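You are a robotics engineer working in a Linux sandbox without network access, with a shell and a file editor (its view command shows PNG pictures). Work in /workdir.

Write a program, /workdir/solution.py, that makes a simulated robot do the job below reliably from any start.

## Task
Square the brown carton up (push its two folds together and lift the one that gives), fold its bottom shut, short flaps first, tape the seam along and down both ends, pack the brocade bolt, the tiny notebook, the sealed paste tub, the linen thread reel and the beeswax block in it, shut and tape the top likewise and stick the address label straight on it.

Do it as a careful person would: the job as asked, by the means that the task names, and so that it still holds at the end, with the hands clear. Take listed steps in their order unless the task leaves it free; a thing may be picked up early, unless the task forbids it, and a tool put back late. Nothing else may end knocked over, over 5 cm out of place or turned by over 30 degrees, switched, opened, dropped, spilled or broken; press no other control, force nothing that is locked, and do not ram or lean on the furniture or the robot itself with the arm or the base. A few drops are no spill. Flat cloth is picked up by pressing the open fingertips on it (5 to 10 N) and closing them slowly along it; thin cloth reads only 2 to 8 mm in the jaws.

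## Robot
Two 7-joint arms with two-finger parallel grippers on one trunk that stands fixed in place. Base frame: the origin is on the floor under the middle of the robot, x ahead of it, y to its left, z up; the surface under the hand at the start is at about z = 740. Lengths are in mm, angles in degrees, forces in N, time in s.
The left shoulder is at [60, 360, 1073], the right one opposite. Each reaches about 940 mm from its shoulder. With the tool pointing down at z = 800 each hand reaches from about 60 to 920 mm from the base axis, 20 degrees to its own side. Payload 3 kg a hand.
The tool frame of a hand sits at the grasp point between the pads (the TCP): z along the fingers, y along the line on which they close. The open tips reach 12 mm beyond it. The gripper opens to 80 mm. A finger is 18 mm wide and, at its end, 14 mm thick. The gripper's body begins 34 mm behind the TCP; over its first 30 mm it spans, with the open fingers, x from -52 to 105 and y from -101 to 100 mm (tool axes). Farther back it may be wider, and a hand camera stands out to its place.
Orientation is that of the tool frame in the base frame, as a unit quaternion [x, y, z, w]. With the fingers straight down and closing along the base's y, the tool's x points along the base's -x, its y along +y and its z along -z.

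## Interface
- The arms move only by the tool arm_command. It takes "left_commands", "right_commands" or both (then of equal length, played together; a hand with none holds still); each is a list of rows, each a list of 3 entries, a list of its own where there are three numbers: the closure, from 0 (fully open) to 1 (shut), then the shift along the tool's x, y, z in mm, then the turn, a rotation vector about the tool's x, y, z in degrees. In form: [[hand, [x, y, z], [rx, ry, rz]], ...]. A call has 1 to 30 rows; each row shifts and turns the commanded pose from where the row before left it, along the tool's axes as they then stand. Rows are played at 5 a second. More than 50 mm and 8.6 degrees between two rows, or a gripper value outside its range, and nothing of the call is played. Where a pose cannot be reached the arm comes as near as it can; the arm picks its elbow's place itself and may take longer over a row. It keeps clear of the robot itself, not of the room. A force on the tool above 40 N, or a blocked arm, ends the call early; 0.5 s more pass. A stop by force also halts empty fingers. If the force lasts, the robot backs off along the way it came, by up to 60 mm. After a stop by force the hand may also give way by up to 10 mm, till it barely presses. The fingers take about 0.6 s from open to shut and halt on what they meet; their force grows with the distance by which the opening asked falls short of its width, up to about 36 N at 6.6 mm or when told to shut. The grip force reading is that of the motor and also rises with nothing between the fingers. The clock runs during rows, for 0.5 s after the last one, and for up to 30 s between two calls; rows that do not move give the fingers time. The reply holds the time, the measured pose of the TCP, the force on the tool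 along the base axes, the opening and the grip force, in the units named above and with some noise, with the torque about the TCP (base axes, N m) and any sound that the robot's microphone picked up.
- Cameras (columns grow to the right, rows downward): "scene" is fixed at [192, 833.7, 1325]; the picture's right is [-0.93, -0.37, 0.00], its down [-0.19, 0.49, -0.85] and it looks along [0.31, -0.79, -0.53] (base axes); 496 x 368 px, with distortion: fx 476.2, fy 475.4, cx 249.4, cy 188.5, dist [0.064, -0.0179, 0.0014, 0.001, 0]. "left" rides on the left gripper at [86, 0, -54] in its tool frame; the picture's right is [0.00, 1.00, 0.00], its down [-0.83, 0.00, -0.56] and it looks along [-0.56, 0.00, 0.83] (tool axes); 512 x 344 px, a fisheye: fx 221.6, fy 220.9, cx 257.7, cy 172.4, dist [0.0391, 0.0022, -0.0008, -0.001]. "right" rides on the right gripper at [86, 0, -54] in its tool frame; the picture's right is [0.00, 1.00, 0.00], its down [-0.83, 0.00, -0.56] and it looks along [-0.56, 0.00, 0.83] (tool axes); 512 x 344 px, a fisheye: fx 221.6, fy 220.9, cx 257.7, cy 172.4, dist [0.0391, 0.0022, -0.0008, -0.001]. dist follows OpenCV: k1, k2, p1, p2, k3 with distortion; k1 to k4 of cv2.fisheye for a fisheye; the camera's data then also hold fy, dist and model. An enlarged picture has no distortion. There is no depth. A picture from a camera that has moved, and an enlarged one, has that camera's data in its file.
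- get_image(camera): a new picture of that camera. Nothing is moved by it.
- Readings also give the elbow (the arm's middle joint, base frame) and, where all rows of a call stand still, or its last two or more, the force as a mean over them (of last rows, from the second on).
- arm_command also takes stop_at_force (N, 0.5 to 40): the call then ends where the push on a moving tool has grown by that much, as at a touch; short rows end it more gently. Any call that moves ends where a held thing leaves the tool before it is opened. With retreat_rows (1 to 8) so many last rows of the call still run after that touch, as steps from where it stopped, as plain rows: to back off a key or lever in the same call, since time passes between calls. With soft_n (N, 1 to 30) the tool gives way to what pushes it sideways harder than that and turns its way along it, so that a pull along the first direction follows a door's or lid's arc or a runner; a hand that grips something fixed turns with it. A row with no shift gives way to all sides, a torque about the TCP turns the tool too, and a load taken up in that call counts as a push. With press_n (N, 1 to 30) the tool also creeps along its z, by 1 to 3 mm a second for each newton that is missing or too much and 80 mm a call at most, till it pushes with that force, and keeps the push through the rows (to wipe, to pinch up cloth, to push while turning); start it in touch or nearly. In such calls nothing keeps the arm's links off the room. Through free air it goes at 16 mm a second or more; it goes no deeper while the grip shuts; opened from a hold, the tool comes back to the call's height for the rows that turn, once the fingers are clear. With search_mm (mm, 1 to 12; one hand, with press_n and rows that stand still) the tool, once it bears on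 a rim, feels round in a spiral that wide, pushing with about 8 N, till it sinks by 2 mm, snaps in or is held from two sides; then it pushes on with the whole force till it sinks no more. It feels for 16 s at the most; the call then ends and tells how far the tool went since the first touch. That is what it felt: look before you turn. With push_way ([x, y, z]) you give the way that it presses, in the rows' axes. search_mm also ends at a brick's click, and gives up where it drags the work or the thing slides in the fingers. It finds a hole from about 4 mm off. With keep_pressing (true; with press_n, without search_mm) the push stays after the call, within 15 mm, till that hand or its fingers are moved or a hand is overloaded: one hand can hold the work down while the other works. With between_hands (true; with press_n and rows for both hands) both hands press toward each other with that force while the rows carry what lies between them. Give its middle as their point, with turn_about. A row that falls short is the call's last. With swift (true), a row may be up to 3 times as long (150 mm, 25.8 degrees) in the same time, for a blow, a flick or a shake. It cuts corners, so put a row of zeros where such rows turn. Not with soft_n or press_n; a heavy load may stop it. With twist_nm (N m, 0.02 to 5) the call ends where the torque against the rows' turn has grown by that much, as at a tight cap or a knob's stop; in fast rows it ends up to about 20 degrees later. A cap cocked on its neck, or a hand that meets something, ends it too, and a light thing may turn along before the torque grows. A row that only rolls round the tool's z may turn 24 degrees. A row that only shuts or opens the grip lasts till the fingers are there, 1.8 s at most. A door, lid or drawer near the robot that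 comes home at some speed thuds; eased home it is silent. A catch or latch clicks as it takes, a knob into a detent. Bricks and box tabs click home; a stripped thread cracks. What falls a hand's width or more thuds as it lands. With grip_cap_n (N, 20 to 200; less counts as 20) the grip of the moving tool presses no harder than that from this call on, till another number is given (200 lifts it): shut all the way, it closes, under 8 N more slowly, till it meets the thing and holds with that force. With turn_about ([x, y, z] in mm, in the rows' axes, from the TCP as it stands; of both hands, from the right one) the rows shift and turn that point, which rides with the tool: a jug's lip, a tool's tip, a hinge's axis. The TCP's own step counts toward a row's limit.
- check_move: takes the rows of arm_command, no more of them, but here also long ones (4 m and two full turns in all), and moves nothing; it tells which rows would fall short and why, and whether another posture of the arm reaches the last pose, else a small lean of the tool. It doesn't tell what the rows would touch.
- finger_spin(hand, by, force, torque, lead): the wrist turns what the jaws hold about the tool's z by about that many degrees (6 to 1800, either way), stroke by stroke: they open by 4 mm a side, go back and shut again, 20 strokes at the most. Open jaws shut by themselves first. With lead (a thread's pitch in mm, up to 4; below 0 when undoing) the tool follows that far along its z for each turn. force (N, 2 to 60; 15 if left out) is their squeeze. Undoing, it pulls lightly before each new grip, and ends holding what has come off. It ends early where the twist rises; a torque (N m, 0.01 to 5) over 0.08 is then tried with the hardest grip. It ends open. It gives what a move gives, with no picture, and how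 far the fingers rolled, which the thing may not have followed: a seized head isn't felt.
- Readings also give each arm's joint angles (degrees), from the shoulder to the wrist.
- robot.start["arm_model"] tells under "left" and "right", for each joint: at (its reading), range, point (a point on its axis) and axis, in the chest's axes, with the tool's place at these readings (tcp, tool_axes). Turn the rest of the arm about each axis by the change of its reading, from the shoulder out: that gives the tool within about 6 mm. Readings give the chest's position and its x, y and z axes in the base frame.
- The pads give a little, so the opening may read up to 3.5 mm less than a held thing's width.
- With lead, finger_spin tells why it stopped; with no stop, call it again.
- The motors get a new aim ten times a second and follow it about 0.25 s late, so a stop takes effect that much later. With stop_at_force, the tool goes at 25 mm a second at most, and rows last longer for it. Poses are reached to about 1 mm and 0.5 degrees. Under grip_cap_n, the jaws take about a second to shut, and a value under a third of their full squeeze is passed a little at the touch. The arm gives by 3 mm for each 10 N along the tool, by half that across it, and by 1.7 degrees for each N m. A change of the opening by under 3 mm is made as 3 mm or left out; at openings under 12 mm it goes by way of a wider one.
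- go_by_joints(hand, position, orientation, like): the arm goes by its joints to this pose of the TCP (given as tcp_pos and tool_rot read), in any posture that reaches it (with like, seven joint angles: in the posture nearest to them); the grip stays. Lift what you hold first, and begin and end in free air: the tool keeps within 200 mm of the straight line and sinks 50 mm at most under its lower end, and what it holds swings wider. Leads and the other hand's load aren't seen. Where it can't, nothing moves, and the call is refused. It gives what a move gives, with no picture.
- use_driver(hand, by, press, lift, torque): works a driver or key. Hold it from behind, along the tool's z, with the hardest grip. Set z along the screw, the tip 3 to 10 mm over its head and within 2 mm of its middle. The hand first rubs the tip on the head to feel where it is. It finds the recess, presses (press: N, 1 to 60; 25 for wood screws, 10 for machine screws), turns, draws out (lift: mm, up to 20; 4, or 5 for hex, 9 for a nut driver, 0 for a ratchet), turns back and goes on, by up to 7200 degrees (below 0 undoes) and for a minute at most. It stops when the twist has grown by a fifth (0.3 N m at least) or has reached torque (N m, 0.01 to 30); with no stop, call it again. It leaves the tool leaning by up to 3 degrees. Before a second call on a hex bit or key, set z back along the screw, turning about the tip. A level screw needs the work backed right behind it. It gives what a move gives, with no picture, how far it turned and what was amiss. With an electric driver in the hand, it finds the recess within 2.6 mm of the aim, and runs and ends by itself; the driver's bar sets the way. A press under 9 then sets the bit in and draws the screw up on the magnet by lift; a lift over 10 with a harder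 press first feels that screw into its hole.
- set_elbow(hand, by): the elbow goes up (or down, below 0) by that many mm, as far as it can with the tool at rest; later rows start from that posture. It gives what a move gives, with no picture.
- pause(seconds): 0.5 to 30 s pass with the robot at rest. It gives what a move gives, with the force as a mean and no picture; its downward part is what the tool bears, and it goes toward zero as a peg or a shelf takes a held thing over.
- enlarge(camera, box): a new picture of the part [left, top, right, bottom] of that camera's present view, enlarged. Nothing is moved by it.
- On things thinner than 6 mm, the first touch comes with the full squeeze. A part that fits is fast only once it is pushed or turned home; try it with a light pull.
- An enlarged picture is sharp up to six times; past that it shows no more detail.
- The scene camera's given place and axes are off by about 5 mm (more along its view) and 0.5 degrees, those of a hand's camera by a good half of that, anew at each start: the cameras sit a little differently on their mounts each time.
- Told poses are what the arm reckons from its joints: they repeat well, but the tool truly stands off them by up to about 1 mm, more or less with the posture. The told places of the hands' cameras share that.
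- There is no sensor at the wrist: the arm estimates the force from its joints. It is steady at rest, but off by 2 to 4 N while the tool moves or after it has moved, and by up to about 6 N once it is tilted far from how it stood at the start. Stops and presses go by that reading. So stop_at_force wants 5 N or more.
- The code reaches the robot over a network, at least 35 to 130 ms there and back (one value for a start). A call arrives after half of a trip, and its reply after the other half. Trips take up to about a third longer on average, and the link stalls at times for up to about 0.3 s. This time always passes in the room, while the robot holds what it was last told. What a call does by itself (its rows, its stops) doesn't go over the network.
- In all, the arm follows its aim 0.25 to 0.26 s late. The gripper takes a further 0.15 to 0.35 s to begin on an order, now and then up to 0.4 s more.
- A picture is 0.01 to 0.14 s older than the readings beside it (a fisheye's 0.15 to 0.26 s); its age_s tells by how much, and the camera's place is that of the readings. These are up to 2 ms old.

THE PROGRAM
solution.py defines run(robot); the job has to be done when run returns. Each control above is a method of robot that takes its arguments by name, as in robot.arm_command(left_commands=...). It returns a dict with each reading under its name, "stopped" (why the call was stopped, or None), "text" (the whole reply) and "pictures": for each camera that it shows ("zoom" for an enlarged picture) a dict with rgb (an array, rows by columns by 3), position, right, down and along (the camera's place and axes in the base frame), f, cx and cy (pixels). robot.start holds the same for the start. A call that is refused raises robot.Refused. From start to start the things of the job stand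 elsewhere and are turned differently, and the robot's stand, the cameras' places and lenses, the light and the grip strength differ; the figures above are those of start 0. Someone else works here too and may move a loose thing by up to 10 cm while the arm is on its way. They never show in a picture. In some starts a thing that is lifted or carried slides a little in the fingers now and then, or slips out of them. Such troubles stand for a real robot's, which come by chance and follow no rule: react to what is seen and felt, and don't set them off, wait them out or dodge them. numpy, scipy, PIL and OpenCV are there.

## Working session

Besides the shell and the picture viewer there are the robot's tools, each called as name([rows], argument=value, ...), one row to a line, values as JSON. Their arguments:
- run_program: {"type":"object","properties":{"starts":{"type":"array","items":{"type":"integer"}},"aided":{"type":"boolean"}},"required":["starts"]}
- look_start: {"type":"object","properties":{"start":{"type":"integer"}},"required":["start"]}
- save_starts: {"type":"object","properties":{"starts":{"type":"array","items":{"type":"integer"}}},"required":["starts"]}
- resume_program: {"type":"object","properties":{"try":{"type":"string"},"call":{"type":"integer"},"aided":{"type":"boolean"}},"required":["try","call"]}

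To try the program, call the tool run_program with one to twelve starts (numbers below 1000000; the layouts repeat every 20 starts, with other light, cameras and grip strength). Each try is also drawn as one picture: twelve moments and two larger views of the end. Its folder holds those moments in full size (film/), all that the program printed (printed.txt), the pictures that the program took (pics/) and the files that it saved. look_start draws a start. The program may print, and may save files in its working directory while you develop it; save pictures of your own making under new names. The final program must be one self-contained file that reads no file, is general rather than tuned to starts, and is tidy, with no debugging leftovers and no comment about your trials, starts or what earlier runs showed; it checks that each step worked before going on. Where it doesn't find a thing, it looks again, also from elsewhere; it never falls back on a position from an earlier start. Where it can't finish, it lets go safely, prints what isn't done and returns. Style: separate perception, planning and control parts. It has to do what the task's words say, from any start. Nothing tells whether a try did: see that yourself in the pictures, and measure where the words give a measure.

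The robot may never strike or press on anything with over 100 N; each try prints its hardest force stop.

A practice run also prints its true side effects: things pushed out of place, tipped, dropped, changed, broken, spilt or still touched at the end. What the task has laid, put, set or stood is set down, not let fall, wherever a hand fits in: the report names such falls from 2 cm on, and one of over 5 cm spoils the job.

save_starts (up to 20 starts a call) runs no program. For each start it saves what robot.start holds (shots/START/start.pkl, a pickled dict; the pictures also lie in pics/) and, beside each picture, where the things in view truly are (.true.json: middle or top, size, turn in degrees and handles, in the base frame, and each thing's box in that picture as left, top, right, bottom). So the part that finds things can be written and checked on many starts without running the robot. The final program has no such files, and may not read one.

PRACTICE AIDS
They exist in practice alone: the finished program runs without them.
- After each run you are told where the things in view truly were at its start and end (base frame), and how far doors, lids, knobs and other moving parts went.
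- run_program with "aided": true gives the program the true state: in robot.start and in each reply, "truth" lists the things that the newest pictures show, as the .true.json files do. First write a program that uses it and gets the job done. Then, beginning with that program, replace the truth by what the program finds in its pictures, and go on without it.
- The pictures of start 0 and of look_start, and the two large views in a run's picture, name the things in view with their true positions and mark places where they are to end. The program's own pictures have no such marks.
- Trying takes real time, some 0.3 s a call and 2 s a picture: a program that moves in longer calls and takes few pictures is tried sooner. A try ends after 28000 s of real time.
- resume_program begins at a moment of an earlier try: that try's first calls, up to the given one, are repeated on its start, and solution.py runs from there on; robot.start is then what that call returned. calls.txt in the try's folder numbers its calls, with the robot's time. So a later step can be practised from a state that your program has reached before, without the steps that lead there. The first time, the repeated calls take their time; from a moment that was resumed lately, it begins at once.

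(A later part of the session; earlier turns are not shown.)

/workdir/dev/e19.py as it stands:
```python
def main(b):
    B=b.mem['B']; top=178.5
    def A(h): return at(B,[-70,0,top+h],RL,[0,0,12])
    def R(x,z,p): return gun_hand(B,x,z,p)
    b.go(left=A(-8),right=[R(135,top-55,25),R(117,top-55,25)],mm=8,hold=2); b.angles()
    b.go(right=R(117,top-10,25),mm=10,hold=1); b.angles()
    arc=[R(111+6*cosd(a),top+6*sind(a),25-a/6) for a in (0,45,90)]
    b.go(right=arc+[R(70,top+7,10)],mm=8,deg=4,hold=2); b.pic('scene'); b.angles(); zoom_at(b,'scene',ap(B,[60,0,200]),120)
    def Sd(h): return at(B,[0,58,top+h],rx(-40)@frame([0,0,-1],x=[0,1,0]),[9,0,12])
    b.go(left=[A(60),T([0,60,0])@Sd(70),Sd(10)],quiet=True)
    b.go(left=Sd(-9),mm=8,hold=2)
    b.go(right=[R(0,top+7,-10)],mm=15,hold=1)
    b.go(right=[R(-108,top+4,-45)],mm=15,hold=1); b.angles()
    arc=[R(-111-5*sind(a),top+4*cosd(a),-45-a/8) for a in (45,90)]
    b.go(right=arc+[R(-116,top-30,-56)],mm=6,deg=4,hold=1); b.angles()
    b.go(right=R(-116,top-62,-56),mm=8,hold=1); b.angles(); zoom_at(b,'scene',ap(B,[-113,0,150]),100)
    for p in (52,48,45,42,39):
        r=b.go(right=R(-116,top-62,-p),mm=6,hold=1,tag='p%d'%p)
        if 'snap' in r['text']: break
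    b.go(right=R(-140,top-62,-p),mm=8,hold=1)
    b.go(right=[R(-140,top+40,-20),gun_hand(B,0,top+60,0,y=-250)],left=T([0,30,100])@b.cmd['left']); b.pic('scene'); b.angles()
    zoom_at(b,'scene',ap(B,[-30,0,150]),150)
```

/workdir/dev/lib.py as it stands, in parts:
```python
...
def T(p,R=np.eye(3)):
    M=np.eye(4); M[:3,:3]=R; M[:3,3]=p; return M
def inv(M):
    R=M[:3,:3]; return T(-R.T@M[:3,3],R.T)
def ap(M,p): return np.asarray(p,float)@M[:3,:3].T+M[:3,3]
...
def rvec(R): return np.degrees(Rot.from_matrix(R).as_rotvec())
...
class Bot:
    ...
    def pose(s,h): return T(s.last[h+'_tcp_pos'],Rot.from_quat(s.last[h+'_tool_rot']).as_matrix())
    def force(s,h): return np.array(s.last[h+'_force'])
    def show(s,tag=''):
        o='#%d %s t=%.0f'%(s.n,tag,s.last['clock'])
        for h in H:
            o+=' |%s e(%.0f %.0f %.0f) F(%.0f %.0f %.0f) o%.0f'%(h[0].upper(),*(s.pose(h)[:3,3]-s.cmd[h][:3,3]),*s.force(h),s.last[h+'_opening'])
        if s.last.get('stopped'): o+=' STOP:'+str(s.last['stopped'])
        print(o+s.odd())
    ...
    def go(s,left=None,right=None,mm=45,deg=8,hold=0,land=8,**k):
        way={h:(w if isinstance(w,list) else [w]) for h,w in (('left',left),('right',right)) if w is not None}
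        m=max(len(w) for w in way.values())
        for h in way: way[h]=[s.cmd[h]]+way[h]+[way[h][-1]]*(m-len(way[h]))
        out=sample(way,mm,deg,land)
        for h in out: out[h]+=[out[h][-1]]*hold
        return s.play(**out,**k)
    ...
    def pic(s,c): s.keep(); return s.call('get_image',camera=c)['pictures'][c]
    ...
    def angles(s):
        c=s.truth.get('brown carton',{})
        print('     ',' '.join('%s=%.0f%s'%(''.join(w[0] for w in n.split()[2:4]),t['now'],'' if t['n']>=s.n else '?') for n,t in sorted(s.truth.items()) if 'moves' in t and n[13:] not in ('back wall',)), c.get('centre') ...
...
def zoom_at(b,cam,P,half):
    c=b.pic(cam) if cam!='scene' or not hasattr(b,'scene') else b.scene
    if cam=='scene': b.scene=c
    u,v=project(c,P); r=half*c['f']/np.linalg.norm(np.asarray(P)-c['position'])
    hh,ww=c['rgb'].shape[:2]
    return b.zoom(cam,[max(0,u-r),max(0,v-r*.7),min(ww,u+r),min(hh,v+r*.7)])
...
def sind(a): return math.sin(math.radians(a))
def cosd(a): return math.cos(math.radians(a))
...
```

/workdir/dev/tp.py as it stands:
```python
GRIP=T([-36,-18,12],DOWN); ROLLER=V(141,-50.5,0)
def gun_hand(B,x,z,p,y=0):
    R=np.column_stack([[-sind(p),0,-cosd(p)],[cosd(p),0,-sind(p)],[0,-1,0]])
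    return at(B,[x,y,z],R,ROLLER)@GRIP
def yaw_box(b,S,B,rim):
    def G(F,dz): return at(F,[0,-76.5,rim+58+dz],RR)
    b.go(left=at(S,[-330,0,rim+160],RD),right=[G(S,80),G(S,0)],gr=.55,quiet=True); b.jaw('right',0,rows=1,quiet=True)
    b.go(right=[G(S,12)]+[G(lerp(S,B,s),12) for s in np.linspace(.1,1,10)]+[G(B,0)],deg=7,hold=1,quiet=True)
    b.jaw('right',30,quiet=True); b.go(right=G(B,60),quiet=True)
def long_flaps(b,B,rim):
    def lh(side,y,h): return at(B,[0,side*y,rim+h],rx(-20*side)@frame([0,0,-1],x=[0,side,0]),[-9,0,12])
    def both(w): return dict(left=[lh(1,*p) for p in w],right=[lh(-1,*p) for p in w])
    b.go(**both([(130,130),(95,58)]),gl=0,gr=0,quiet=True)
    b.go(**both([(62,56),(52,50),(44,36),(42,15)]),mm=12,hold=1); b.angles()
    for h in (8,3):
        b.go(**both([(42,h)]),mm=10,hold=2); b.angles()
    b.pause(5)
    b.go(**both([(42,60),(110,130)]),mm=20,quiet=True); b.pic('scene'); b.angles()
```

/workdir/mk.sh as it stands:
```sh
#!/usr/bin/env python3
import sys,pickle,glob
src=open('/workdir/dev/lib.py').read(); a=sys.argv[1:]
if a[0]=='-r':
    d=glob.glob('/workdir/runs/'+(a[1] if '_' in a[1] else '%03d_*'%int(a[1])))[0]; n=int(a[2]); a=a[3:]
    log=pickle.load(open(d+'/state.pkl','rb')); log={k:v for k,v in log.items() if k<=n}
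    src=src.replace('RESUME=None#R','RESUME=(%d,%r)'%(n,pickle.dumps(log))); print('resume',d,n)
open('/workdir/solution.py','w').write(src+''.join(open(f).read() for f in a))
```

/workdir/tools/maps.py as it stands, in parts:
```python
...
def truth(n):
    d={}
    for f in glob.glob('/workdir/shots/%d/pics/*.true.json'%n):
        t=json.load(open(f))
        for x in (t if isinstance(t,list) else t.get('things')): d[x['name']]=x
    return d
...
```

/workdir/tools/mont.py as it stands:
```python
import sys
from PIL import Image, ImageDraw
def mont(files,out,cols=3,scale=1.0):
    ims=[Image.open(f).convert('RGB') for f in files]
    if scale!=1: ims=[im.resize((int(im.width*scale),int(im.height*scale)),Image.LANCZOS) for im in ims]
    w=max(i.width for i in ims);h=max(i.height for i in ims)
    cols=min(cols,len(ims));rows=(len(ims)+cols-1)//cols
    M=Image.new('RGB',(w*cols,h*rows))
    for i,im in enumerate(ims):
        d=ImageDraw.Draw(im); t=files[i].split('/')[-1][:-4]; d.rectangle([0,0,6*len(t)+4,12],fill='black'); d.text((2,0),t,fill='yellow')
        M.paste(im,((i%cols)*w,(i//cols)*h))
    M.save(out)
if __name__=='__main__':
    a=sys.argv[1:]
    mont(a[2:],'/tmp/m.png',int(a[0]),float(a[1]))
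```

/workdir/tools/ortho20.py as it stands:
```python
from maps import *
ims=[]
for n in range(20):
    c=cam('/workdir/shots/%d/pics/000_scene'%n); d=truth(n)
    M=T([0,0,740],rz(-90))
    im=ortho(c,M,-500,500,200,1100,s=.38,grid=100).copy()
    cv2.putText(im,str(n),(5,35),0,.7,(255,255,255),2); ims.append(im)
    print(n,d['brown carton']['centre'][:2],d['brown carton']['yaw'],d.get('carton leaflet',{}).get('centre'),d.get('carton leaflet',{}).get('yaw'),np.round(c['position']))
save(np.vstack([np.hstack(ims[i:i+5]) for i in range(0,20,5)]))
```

View /tmp/m.png

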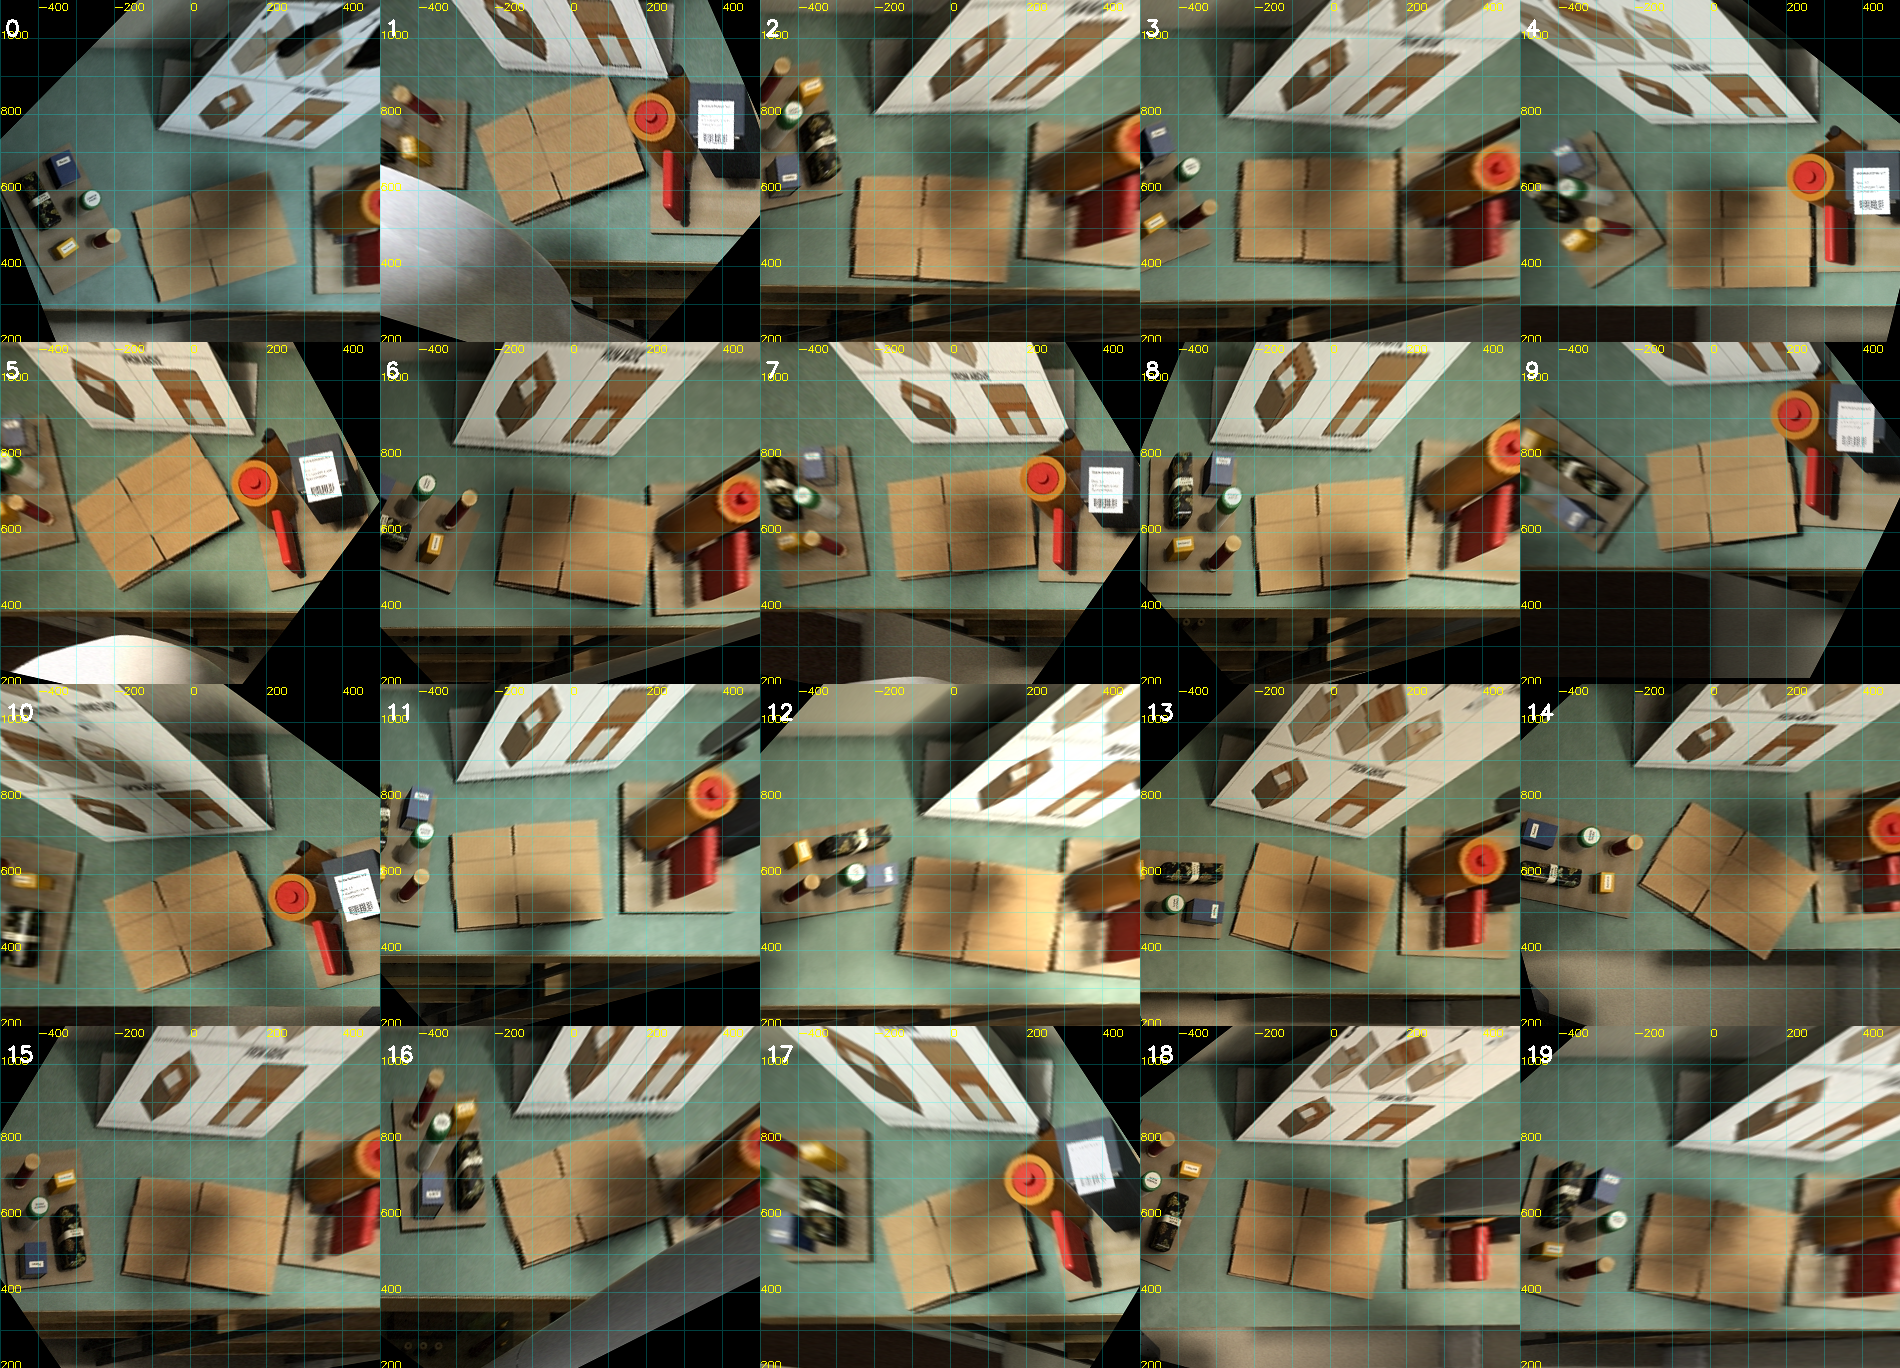

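```bash
cd /workdir
python3 - <<'E'
s=open('/workdir/dev/e19.py').read()
s=s.replace("""    arc=[R(111+6*cosd(a),top+6*sind(a),25-a/6) for a in (0,45,90)]
    b.go(right=arc+[R(70,top+7,10)],mm=8,deg=4,hold=2);""","""    b.go(right=[R(117,top+4,25),R(116,top+15,25),R(106,top+15,0)],mm=8,deg=5,hold=0)
    b.go(right=[R(105,top+8,0),R(80,top+8,0)],mm=8,deg=4,hold=2)
    if b.last['right_opening']>23.5: return
   """).replace("\n    b.pic('scene'); b.angles(); zoom_at(b,'scene',ap(B,[60","\n    b.pic('scene'); b.angles(); zoom_at(b,'scene',ap(B,[60")
s=s.replace("R(0,top+7,-10)","R(0,top+7,-20)")
open('/workdir/dev/e19.py','w').write(s)
s=open('/workdir/dev/lib.py').read()
s=s.replace("""o+=' |%s e(%.0f %.0f %.0f) F(%.0f %.0f %.0f) o%.0f'%(h[0].upper(),*(s.pose(h)[:3,3]-s.cmd[h][:3,3]),*s.force(h),s.last[h+'_opening'])""",
"""o+=' |%s e(%.0f %.0f %.0f) F(%.0f %.0f %.0f) o%.1f'%(h[0].upper(),*(s.pose(h)[:3,3]-s.cmd[h][:3,3]),*s.force(h),s.last[h+'_opening'])
            if h in getattr(s,'torq',''): o+=' M(%.2f %.2f %.2f) r(%.1f %.1f %.1f)'%(*s.last[h+'_torque'],*rvec(s.pose(h)[:3,:3]@s.cmd[h][:3,:3].T))""")
open('/workdir/dev/lib.py','w').write(s)
E
sed -i "s/B=b.mem\['B'\]; top=178.5/B=b.mem['B']; top=178.5; b.torq='right'/" dev/e19.py; cat dev/e19.py | head -14; ./mk.sh -r 031_start8 59 dev/sq.py dev/tp.py dev/e19.py; python3 -m py_compile solution.py
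```

```text
def main(b):
    B=b.mem['B']; top=178.5; b.torq='right'
    def A(h): return at(B,[-70,0,top+h],RL,[0,0,12])
    def R(x,z,p): return gun_hand(B,x,z,p)
    b.go(left=A(-8),right=[R(135,top-55,25),R(117,top-55,25)],mm=8,hold=2); b.angles()
    b.go(right=R(117,top-10,25),mm=10,hold=1); b.angles()
    b.go(right=[R(117,top+4,25),R(116,top+15,25),R(106,top+15,0)],mm=8,deg=5,hold=0)
    b.go(right=[R(105,top+8,0),R(80,top+8,0)],mm=8,deg=4,hold=2)
    if b.last['right_opening']>23.5: return
    b.pic('scene'); b.angles(); zoom_at(b,'scene',ap(B,[60,0,200]),120)
    def Sd(h): return at(B,[0,58,top+h],rx(-40)@frame([0,0,-1],x=[0,1,0]),[9,0,12])
    b.go(left=[A(60),T([0,60,0])@Sd(70),Sd(10)],quiet=True)
    b.go(left=Sd(-9),mm=8,hold=2)
    b.go(right=[R(0,top+7,-20)],mm=15,hold=1)
resume /workdir/runs/031_start8 59
```

resume_program(try="031_start8", call=59, aided=true)

```text
start 8: the program ran to its end; ended at 171 s after 23 calls; force stops 0; side effects: kit gun is still touched; picture: runs/036_start8/film.png
truly, at the start (base frame, mm): brown carton middle [559.0, 103.0, 742.0], turned -85.0 degrees; brocade bolt middle [663.0, 420.0, 758.0], turned -89.0 degrees; brown carton inside top [514.0, 99.0, 818.0], turned -85.0 degrees; tiny notebook middle [707.0, 324.0, 755.0], turned -95.0 degrees; sealed paste tub middle [602.0, 326.0, 765.0], turned -91.0 degrees; linen thread reel middle [496.0, 323.0, 765.0], turned -91.0 degrees; beeswax block middle [523.0, 418.0, 756.0], turned -83.0 degrees; address label middle [614.0, -414.0, 821.0], turned -95.0 degrees; brown carton back bottom flap middle [482.0, -54.0, 751.0], turned to 0.0 degrees (shut 90.0, open 0.0); brown carton right bottom flap middle [489.0, -89.0, 744.0],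 turned to -0.0 degrees (shut 90.0, open 0.0); brown carton back wall middle [571.0, -47.0, 751.0], turned to 178.0 degrees (shut 90.0, open 0.0); goods board middle [597.0, 376.0, 743.0], turned -91.0 degrees; brown carton front bottom flap middle [470.0, 96.0, 742.0], turned to 0.0 degrees (shut 90.0, open 0.0); brown carton back top flap middle [659.0, -40.0, 751.0], turned to 0.0 degrees (shut 90.0, open 0.0); brown carton left bottom flap middle [471.0, 131.0, 748.0], turned to 0.0 degrees (shut 90.0, open 0.0); brown carton left wall middle [556.0, 138.0, 748.0], turned to 2.0 degrees (shut 90.0, open 0.0)
truly, at the end (base frame, mm): brown carton middle [511.0, -16.0, 866.0], turned 0.0 degrees; brocade bolt middle [663.0, 420.0, 758.0], turned -89.0 degrees; brown carton inside top [511.0, 61.0, 911.0], turned 0.0 degrees; tiny notebook middle [707.0, 324.0, 755.0], turned -95.0 degrees; sealed paste tub middle [602.0, 326.0, 765.0], turned -91.0 degrees; linen thread reel middle [496.0, 323.0, 765.0], turned -91.0 degrees; beeswax block middle [523.0, 418.0, 756.0], turned -83.0 degrees; address label middle [614.0, -414.0, 821.0], turned -95.0 degrees; red tape gun middle [564.0, -186.0, 1113.0], turned 89.0 degrees; brown carton back bottom flap middle [518.0, 99.0, 917.0], turned to 90.4 degrees (shut 90.0, open 0.0); brown carton back wall middle [518.0, 138.0, 866.0], turned to 92.6 degrees (shut 90.0, open 0.0); brown carton right bottom flap middle [588.0, 62.0, 911.0], turned to 93.1 degrees (shut 90.0, open 0.0); brown carton left bottom flap middle [441.0, 59.0, 911.0], turned to 94.1 degrees (shut 90.0, open 0.0); brown carton front bottom flap middle [511.0, 22.0, 917.0], turned to 90.4 degrees (shut 90.0, open 0.0); brown carton left wall middle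 [403.0, 61.0, 866.0], turned to 87.4 degrees (shut 90.0, open 0.0); brown carton right wall middle [626.0, 61.0, 866.0], turned to 87.4 degrees (shut 90.0, open 0.0)
truly, parts that move: brown carton back bottom flap turns from 90 (shut) to 0 (open) degrees: 0 at the start, 0 to 90.4 on the way, 90.4 at the end; brown carton right bottom flap turns from 90 (shut) to 0 (open) degrees: -0 at the start, -0 to 93.1 on the way, 93.1 at the end; brown carton back wall turns from 90 (shut) to 0 (open) degrees: 178 at the start, 92.6 to 178 on the way, 92.6 at the end; brown carton front bottom flap turns from 90 (shut) to 0 (open) degrees: 0 at the start, 0 to 90.5 on the way, 90.4 at the end; brown carton back top flap turns from 90 (shut) to 0 (open) degrees: 0 at the start, 0 to 0 on the way, 0 at the end; brown carton left bottom flap turns from 90 (shut) to 0 (open) degrees: 0 at the start, 0 to 94.1 on the way, 94.1 at the end; brown carton left wall turns from 90 (shut) to 0 (open) degrees: 2 at the start, 2 to 87.4 on the way, 87.4 at the end; brown carton left top flap turns from 90 (shut) to 0 (open) degrees: -0 at the start, -0 to -0 on the way, -0 at the end
#60  t=133 |L e(1 -1 8) F(-3 0 21) o78.5 |R e(3 -2 1) F(7 1 -4) o22.4 M(-0.01 -0.33 0.28) r(-0.3 -1.3 -0.4)
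      bb=90 fb=90 lb=94 lt=-0 lw=87 rb=93 [511.0, -17.0, 866.0] 0.0 90
#61  t=135 |L e(1 -1 8) F(-3 0 22) o78.5 |R e(2 -2 0) F(5 -0 -6) o22.4 M(0.06 -0.28 0.31) r(-0.4 -1.1 -0.1) >> heard: rip
      bb=90 fb=90 lb=94 lt=-0 lw=87 rb=93 [511.0, -17.0, 866.0] 0.0 90
#62  t=138 |L e(1 -0 8) F(-3 1 21) o78.9 |R e(-0 -1 -1) F(3 -0 -4) o21.8 M(-0.08 0.50 0.55) r(-0.5 0.1 -0.1) >> heard: rip
#63  t=140 |L e(1 -0 8) F(-2 0 20) o78.9 |R e(-0 1 5) F(4 -0 8) o21.8 M(0.14 0.54 0.62) r(-0.1 0.1 0.1) >> heard: rip
      bb=90 fb=90 lb=94 lt=-0 lw=87 rb=93 [511.0, -17.0, 866.0] 0.0 90
#68  t=147 |L e(-1 0 9) F(-4 2 25) o79.9 |R e(-1 0 5) F(2 -0 6) o21.8 M(0.19 0.60 0.46) r(-0.1 0.2 0.1)
#69  t=150 |L e(-1 0 9) F(-4 2 25) o79.9 |R e(0 1 5) F(5 -0 10) o22.1 M(0.29 -0.25 0.67) r(0.2 -1.3 0.0) >> heard: rip, rip
#70  t=154 |L e(-0 0 9) F(-4 2 24) o79.9 |R e(0 0 -0) F(1 1 1) o23.1 M(0.09 0.03 0.53) r(-0.0 -0.4 -0.1) >> heard: rip, rip
      bb=90 fb=90 lb=94 lt=-0? lw=87 rb=93 rw=87 [511.0, -17.0, 866.0] 0.0 90
#71  t=158 |L e(-0 0 9) F(-4 2 24) o79.9 |R e(-0 0 0) F(0 1 5) o26.9 M(-0.02 -0.57 0.56) r(-0.0 -2.3 -0.2) >> heard: rip
      bb=90 fb=90 lb=94 lt=-0? lw=87 rb=93 rw=87 [511.0, -17.0, 866.0] 0.0 90
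#72  t=159 |L e(-0 1 9) F(-5 2 25) o79.9 |R e(0 0 3) F(0 1 11) o31.6 M(-0.20 -1.48 0.35) r(0.1 -3.9 -0.3) >> heard: rip
      bb=90 fb=90 lb=94 lt=-0? lw=87 rb=93 rw=87 [511.0, -17.0, 866.0] 0.0 90
#74 p52 t=161 |L e(-0 1 9) F(-4 2 25) o79.9 |R e(-0 1 2) F(0 -0 8) o32.3 M(0.17 -1.58 0.25) r(0.4 -3.9 -0.3)
#75 p48 t=162 |L e(-1 1 9) F(-4 3 25) o79.9 |R e(-1 1 3) F(-3 -1 10) o32.6 M(0.14 -1.63 0.19) r(0.5 -3.9 -0.2)
#76 p45 t=164 |L e(-0 2 9) F(-4 6 24) o79.9 |R e(-1 -0 4) F(-6 -4 14) o33.0 M(0.10 -2.04 0.13) r(0.5 -4.5 -0.3)
#77 p42 t=165 |L e(0 3 9) F(-2 7 24) o78.9 |R e(-3 -0 4) F(-14 -5 18) o33.0 M(0.10 -2.20 -0.03) r(0.4 -5.2 -0.2)
#78 p39 t=166 |L e(1 4 9) F(-1 9 23) o78.2 |R e(-4 -0 6) F(-14 -7 24) o33.3 M(-0.10 -2.39 0.25) r(0.4 -5.6 -0.0)
#79  t=167 |L e(1 1 9) F(-1 4 23) o78.2 |R e(2 -0 3) F(4 -2 9) o35.0 M(0.33 -1.73 0.42) r(0.5 -4.2 -0.4)
#80  t=171 |L e(-1 1 -0) F(2 1 -1) o79.9 |R e(0 0 -1) F(2 0 -4) o22.1 M(-0.25 0.51 0.54) r(0.0 -0.0 0.0) >> heard: snap
      bb=90 fb=90 lb=94 lt=-0? lw=87 rb=93 rw=87 [511.0, -16.0, 866.0] 0.0 90
real 138 s, began at 8003
```

```bash
cd /workdir
cat > dev/e20.py <<'E'
def inhand(b):
    b.pic('scene'); t=b.truth['red tape gun']; print('     gun in hand',ap(GRIP@inv(b.pose('right')),t['centre']),t['n']==b.n)
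def main(b):
    B=b.mem['B']; top=178.5; b.torq='right'
    def R(x,z,p): return gun_hand(B,x,z,p)
    inhand(b)
    b.go(right=[R(50,top+9,-15),R(-110,top+9,-15)],mm=15,hold=1); inhand(b)
    b.go(right=[R(-116,top+17,-20),R(-122,top+17,-60),R(-130,top+8,-60),R(-130,top-4,-60)],mm=10,deg=7,hold=1); inhand(b)
    x=-117
    b.go(right=R(x,top-6,-60),mm=6,hold=1)
    b.go(right=R(x,top-35,-60),mm=8,hold=1)
    b.go(right=R(x,top-58,-60),mm=8,hold=1); inhand(b); b.angles(); zoom_at(b,'scene',ap(B,[-113,0,150]),100)
    for p in (52,48,45,42,39):
        r=b.go(right=R(x,top-58,-p),mm=6,hold=1,tag='p%d'%p)
        if 'snap' in r['text']: break
    b.go(right=R(-140,top-58,-p),mm=8,hold=1)
    b.go(right=[R(-140,top+40,-20),gun_hand(B,0,top+60,0,y=-250)],left=T([0,30,100])@b.cmd['left']); inhand(b)
    zoom_at(b,'scene',ap(B,[-30,0,150]),150)
E
./mk.sh -r 036_start8 68 dev/sq.py dev/tp.py dev/e20.py
```

```text
resume /workdir/runs/036_start8 68
```

resume_program(try="036_start8", call=68, aided=true)

```text
start 8: the program ran to its end; ended at 171 s after 18 calls; force stops 0; side effects: kit gun is still touched; picture: runs/037_start8/film.png
truly, at the start (base frame, mm): brown carton middle [559.0, 103.0, 742.0], turned -85.0 degrees; brocade bolt middle [663.0, 420.0, 758.0], turned -89.0 degrees; brown carton inside top [514.0, 99.0, 818.0], turned -85.0 degrees; tiny notebook middle [707.0, 324.0, 755.0], turned -95.0 degrees; sealed paste tub middle [602.0, 326.0, 765.0], turned -91.0 degrees; linen thread reel middle [496.0, 323.0, 765.0], turned -91.0 degrees; beeswax block middle [523.0, 418.0, 756.0], turned -83.0 degrees; address label middle [614.0, -414.0, 821.0], turned -95.0 degrees; brown carton back bottom flap middle [482.0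, -54.0, 751.0], turned to 0.0 degrees (shut 90.0, open 0.0); brown carton right bottom flap middle [489.0, -89.0, 744.0], turned to -0.0 degrees (shut 90.0, open 0.0); brown carton back wall middle [571.0, -47.0, 751.0], turned to 178.0 degrees (shut 90.0, open 0.0); goods board middle [597.0, 376.0, 743.0], turned -91.0 degrees; brown carton front bottom flap middle [470.0, 96.0, 742.0], turned to 0.0 degrees (shut 90.0, open 0.0); brown carton back top flap middle [659.0, -40.0, 751.0], turned to 0.0 degrees (shut 90.0, open 0.0); brown carton left bottom flap middle [471.0, 131.0, 748.0], turned to 0.0 degrees (shut 90.0, open 0.0); brown carton left wall middle [556.0, 138.0, 748.0], turned to 2.0 degrees (shut 90.0, open 0.0)
truly, at the end (base frame, mm): brown carton middle [512.0, -14.0, 866.0], turned 0.0 degrees; brocade bolt middle [663.0, 420.0, 758.0], turned -89.0 degrees; brown carton inside top [512.0, 62.0, 911.0], turned 0.0 degrees; tiny notebook middle [707.0, 324.0, 755.0], turned -95.0 degrees; sealed paste tub middle [602.0, 326.0, 765.0], turned -91.0 degrees; linen thread reel middle [496.0, 323.0, 765.0], turned -91.0 degrees; beeswax block middle [523.0, 418.0, 756.0], turned -83.0 degrees; address label middle [614.0, -414.0, 821.0], turned -95.0 degrees; red tape gun middle [564.0, -190.0, 1118.0], turned -88.0 degrees; brown carton back bottom flap middle [518.0, 101.0, 917.0], turned to 90.4 degrees (shut 90.0, open 0.0); brown carton back wall middle [518.0, 139.0, 866.0], turned to 92.6 degrees (shut 90.0, open 0.0); brown carton right bottom flap middle [589.0, 64.0, 911.0], turned to 93.1 degrees (shut 90.0, open 0.0); brown carton left bottom flap middle [441.0, 60.0, 911.0], turned to 94.0 degrees (shut 90.0, open 0.0); brown carton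 front bottom flap middle [512.0, 24.0, 917.0], turned to 90.4 degrees (shut 90.0, open 0.0); brown carton left wall middle [403.0, 62.0, 866.0], turned to 87.4 degrees (shut 90.0, open 0.0); brown carton right wall middle [627.0, 63.0, 866.0], turned to 87.4 degrees (shut 90.0, open 0.0)
truly, parts that move: brown carton back bottom flap turns from 90 (shut) to 0 (open) degrees: 0 at the start, 0 to 90.4 on the way, 90.4 at the end; brown carton right bottom flap turns from 90 (shut) to 0 (open) degrees: -0 at the start, -0 to 93.1 on the way, 93.1 at the end; brown carton back wall turns from 90 (shut) to 0 (open) degrees: 178 at the start, 92.6 to 178 on the way, 92.6 at the end; brown carton front bottom flap turns from 90 (shut) to 0 (open) degrees: 0 at the start, 0 to 90.4 on the way, 90.4 at the end; brown carton back top flap turns from 90 (shut) to 0 (open) degrees: 0 at the start, 0 to 0 on the way, 0 at the end; brown carton left bottom flap turns from 90 (shut) to 0 (open) degrees: 0 at the start, 0 to 94.1 on the way, 94 at the end; brown carton left wall turns from 90 (shut) to 0 (open) degrees: 2 at the start, 2 to 87.4 on the way, 87.4 at the end; brown carton left top flap turns from 90 (shut) to 0 (open) degrees: -0 at the start, -0 to -0 on the way, -0 at the end
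     gun in hand [ 0.5 -1.8 -1.5] True
#70  t=152 |L e(-1 0 9) F(-4 2 25) o79.9 |R e(1 0 4) F(3 1 6) o21.8 M(0.23 0.11 0.64) r(-0.0 -0.7 0.2) >> heard: rip, rip, rip
     gun in hand [ 1.  -1.5 -1.4] True
#72  t=157 |L e(-0 0 9) F(-4 2 25) o79.9 |R e(0 -0 -0) F(2 -0 -5) o22.4 M(-0.15 0.60 0.51) r(-0.2 0.1 -0.2)
     gun in hand [ 1.  -2.3 -1.3] True
#74  t=158 |L e(0 -0 9) F(-2 1 24) o79.9 |R e(-2 -1 -1) F(-3 -1 -4) o22.4 M(-0.18 1.30 0.50) r(-0.2 0.7 -0.0) >> heard: rip
#75  t=160 |L e(0 0 9) F(-4 2 26) o79.9 |R e(-1 0 -1) F(-3 1 -3) o22.8 M(-0.27 1.06 0.47) r(0.0 0.6 0.1) >> heard: rip
#76  t=161 |L e(0 1 9) F(-3 1 25) o79.9 |R e(-1 -0 -0) F(-1 1 -3) o22.8 M(-0.18 1.13 0.61) r(-0.1 0.6 0.1)
     gun in hand [ 1.5 -2.4 -1.2] True
      bb=90 fb=90 lb=94 lw=87 rb=93 rw=87 [512.0, -17.0, 866.0] 0.0 90
#80 p52 t=163 |L e(0 1 9) F(-3 2 25) o79.9 |R e(-0 -0 -0) F(-2 -1 -4) o22.8 M(-0.10 0.86 0.19) r(-0.1 0.2 -0.1)
#81 p48 t=165 |L e(0 1 9) F(-3 2 25) o79.9 |R e(-0 -0 -0) F(-2 0 -6) o22.8 M(-0.10 0.92 0.33) r(0.1 0.1 0.2)
#82 p45 t=166 |L e(0 1 9) F(-3 2 25) o79.9 |R e(-0 -0 -1) F(-0 -0 -4) o22.8 M(-0.20 0.85 0.43) r(-0.1 0.0 -0.2) >> heard: snap
#83  t=167 |L e(0 1 9) F(-3 2 25) o79.9 |R e(0 -0 -0) F(3 2 -5) o22.8 M(0.05 0.58 0.77) r(-0.2 -0.1 0.1)
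#84  t=171 |L e(-1 0 -0) F(1 0 0) o79.9 |R e(0 -1 -0) F(1 2 -5) o21.8 M(-0.15 0.51 0.60) r(-0.0 -0.0 -0.2)
     gun in hand [ 1.3 -1.6 -1.8] True
real 101 s, began at 8342
```

```bash
cd /workdir && python3 tools/mont.py 2 1.3 $(ls runs/037_start8/pics/*zoom.png | tail -2)
```

```text
(no output)
```

View /tmp/m.png

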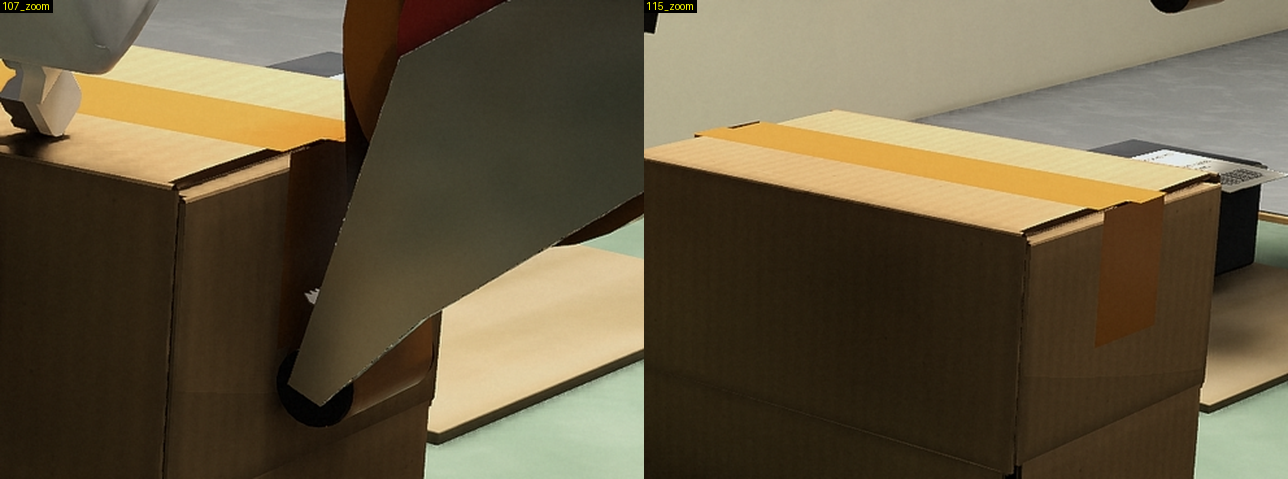

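```bash
cd /workdir
tail -2 runs/037_start8/calls.txt; grep -l "leaf" dev/e*.py; for f in runs/00[1-9]_*/pics/*zoom.png runs/01[0-2]_*/pics/*zoom.png; do echo -n "$f "; done | fold -w 200 | head -12
```

```text
85 171.0 s get_image
86 171.1 s enlarge
runs/002_start8/pics/001_zoom.png runs/002_start8/pics/002_zoom.png runs/002_start8/pics/003_zoom.png runs/002_start8/pics/004_zoom.png runs/002_start8/pics/005_zoom.png runs/002_start8/pics/006_zoom.
png runs/002_start8/pics/007_zoom.png runs/002_start8/pics/008_zoom.png runs/003_start0/pics/003_zoom.png runs/003_start0/pics/005_zoom.png runs/003_start0/pics/007_zoom.png runs/003_start0/pics/011_z
oom.png runs/003_start0/pics/013_zoom.png runs/003_start0/pics/016_zoom.png runs/003_start0/pics/018_zoom.png runs/003_start0/pics/022_zoom.png runs/003_start0/pics/025_zoom.png runs/004_start8/pics/0
03_zoom.png runs/004_start8/pics/005_zoom.png runs/004_start8/pics/007_zoom.png runs/004_start8/pics/011_zoom.png runs/004_start8/pics/013_zoom.png runs/004_start8/pics/016_zoom.png runs/005_start8/pi
cs/019_zoom.png runs/005_start8/pics/024_zoom.png runs/006_start8/pics/006_zoom.png runs/006_start8/pics/008_zoom.png runs/006_start8/pics/010_zoom.png runs/011_start0/pics/014_zoom.png runs/011_start
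0/pics/018_zoom.png runs/011_start0/pics/022_zoom.png runs/011_start0/pics/025_zoom.png runs/011_start0/pics/029_zoom.png runs/011_start0/pics/032_zoom.png runs/012_start0/pics/016_zoom.png runs/012_s
tart0/pics/022_zoom.png runs/012_start0/pics/029_zoom.png runs/012_start0/pics/035_zoom.png runs/012_start0/pics/042_zoom.png runs/012_start0/pics/048_zoom.png 
```

View /workdir/runs/037_start8/film.png

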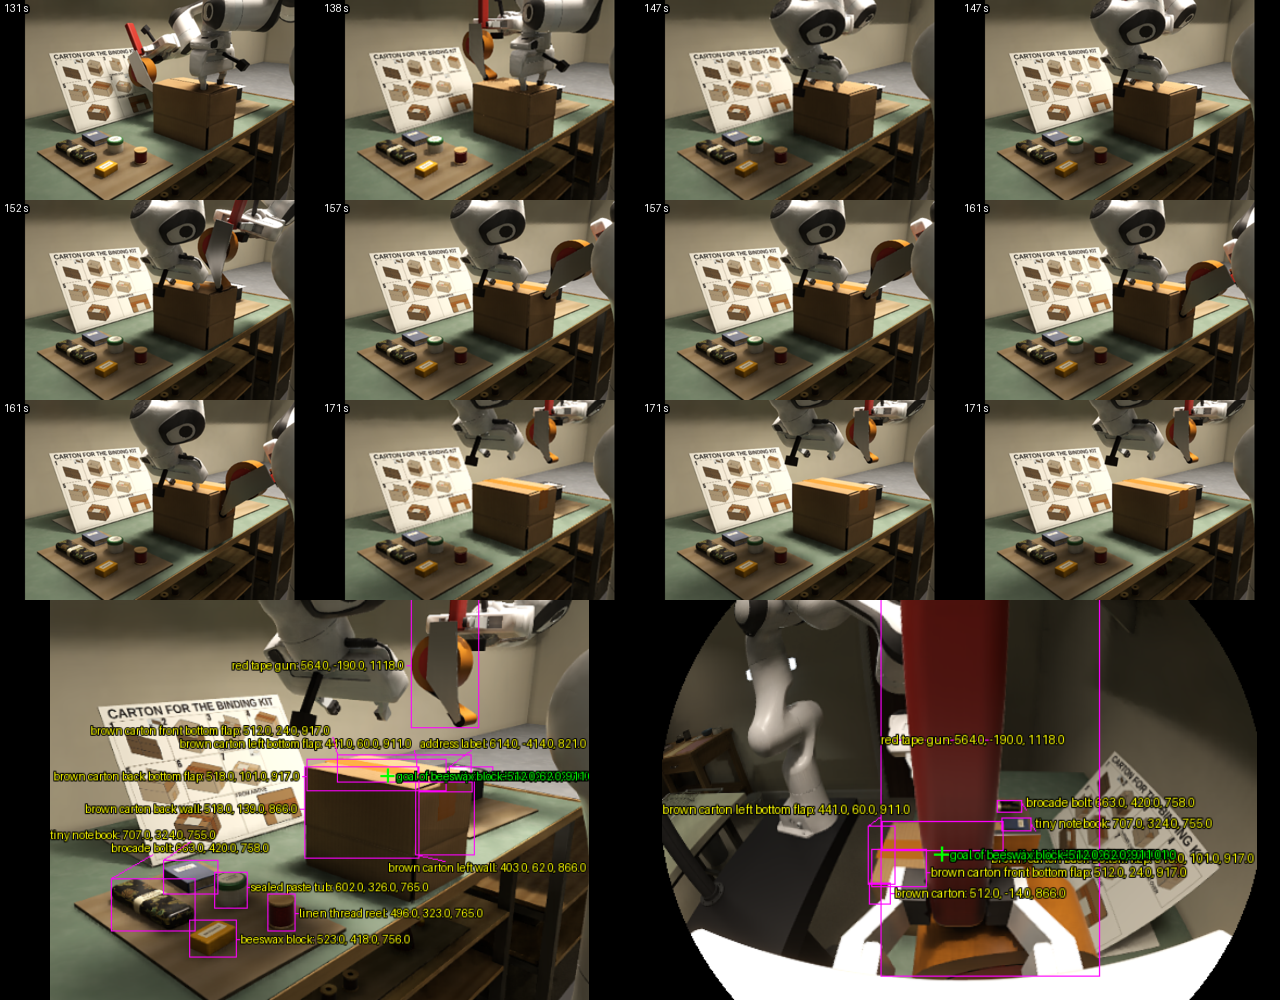

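```bash
cd /workdir && python3 tools/mont.py 4 0.95 runs/002_start8/pics/00[1-8]_zoom.png runs/003_start0/pics/0{16,18,22,25}_zoom.png
```

```text
(no output)
```

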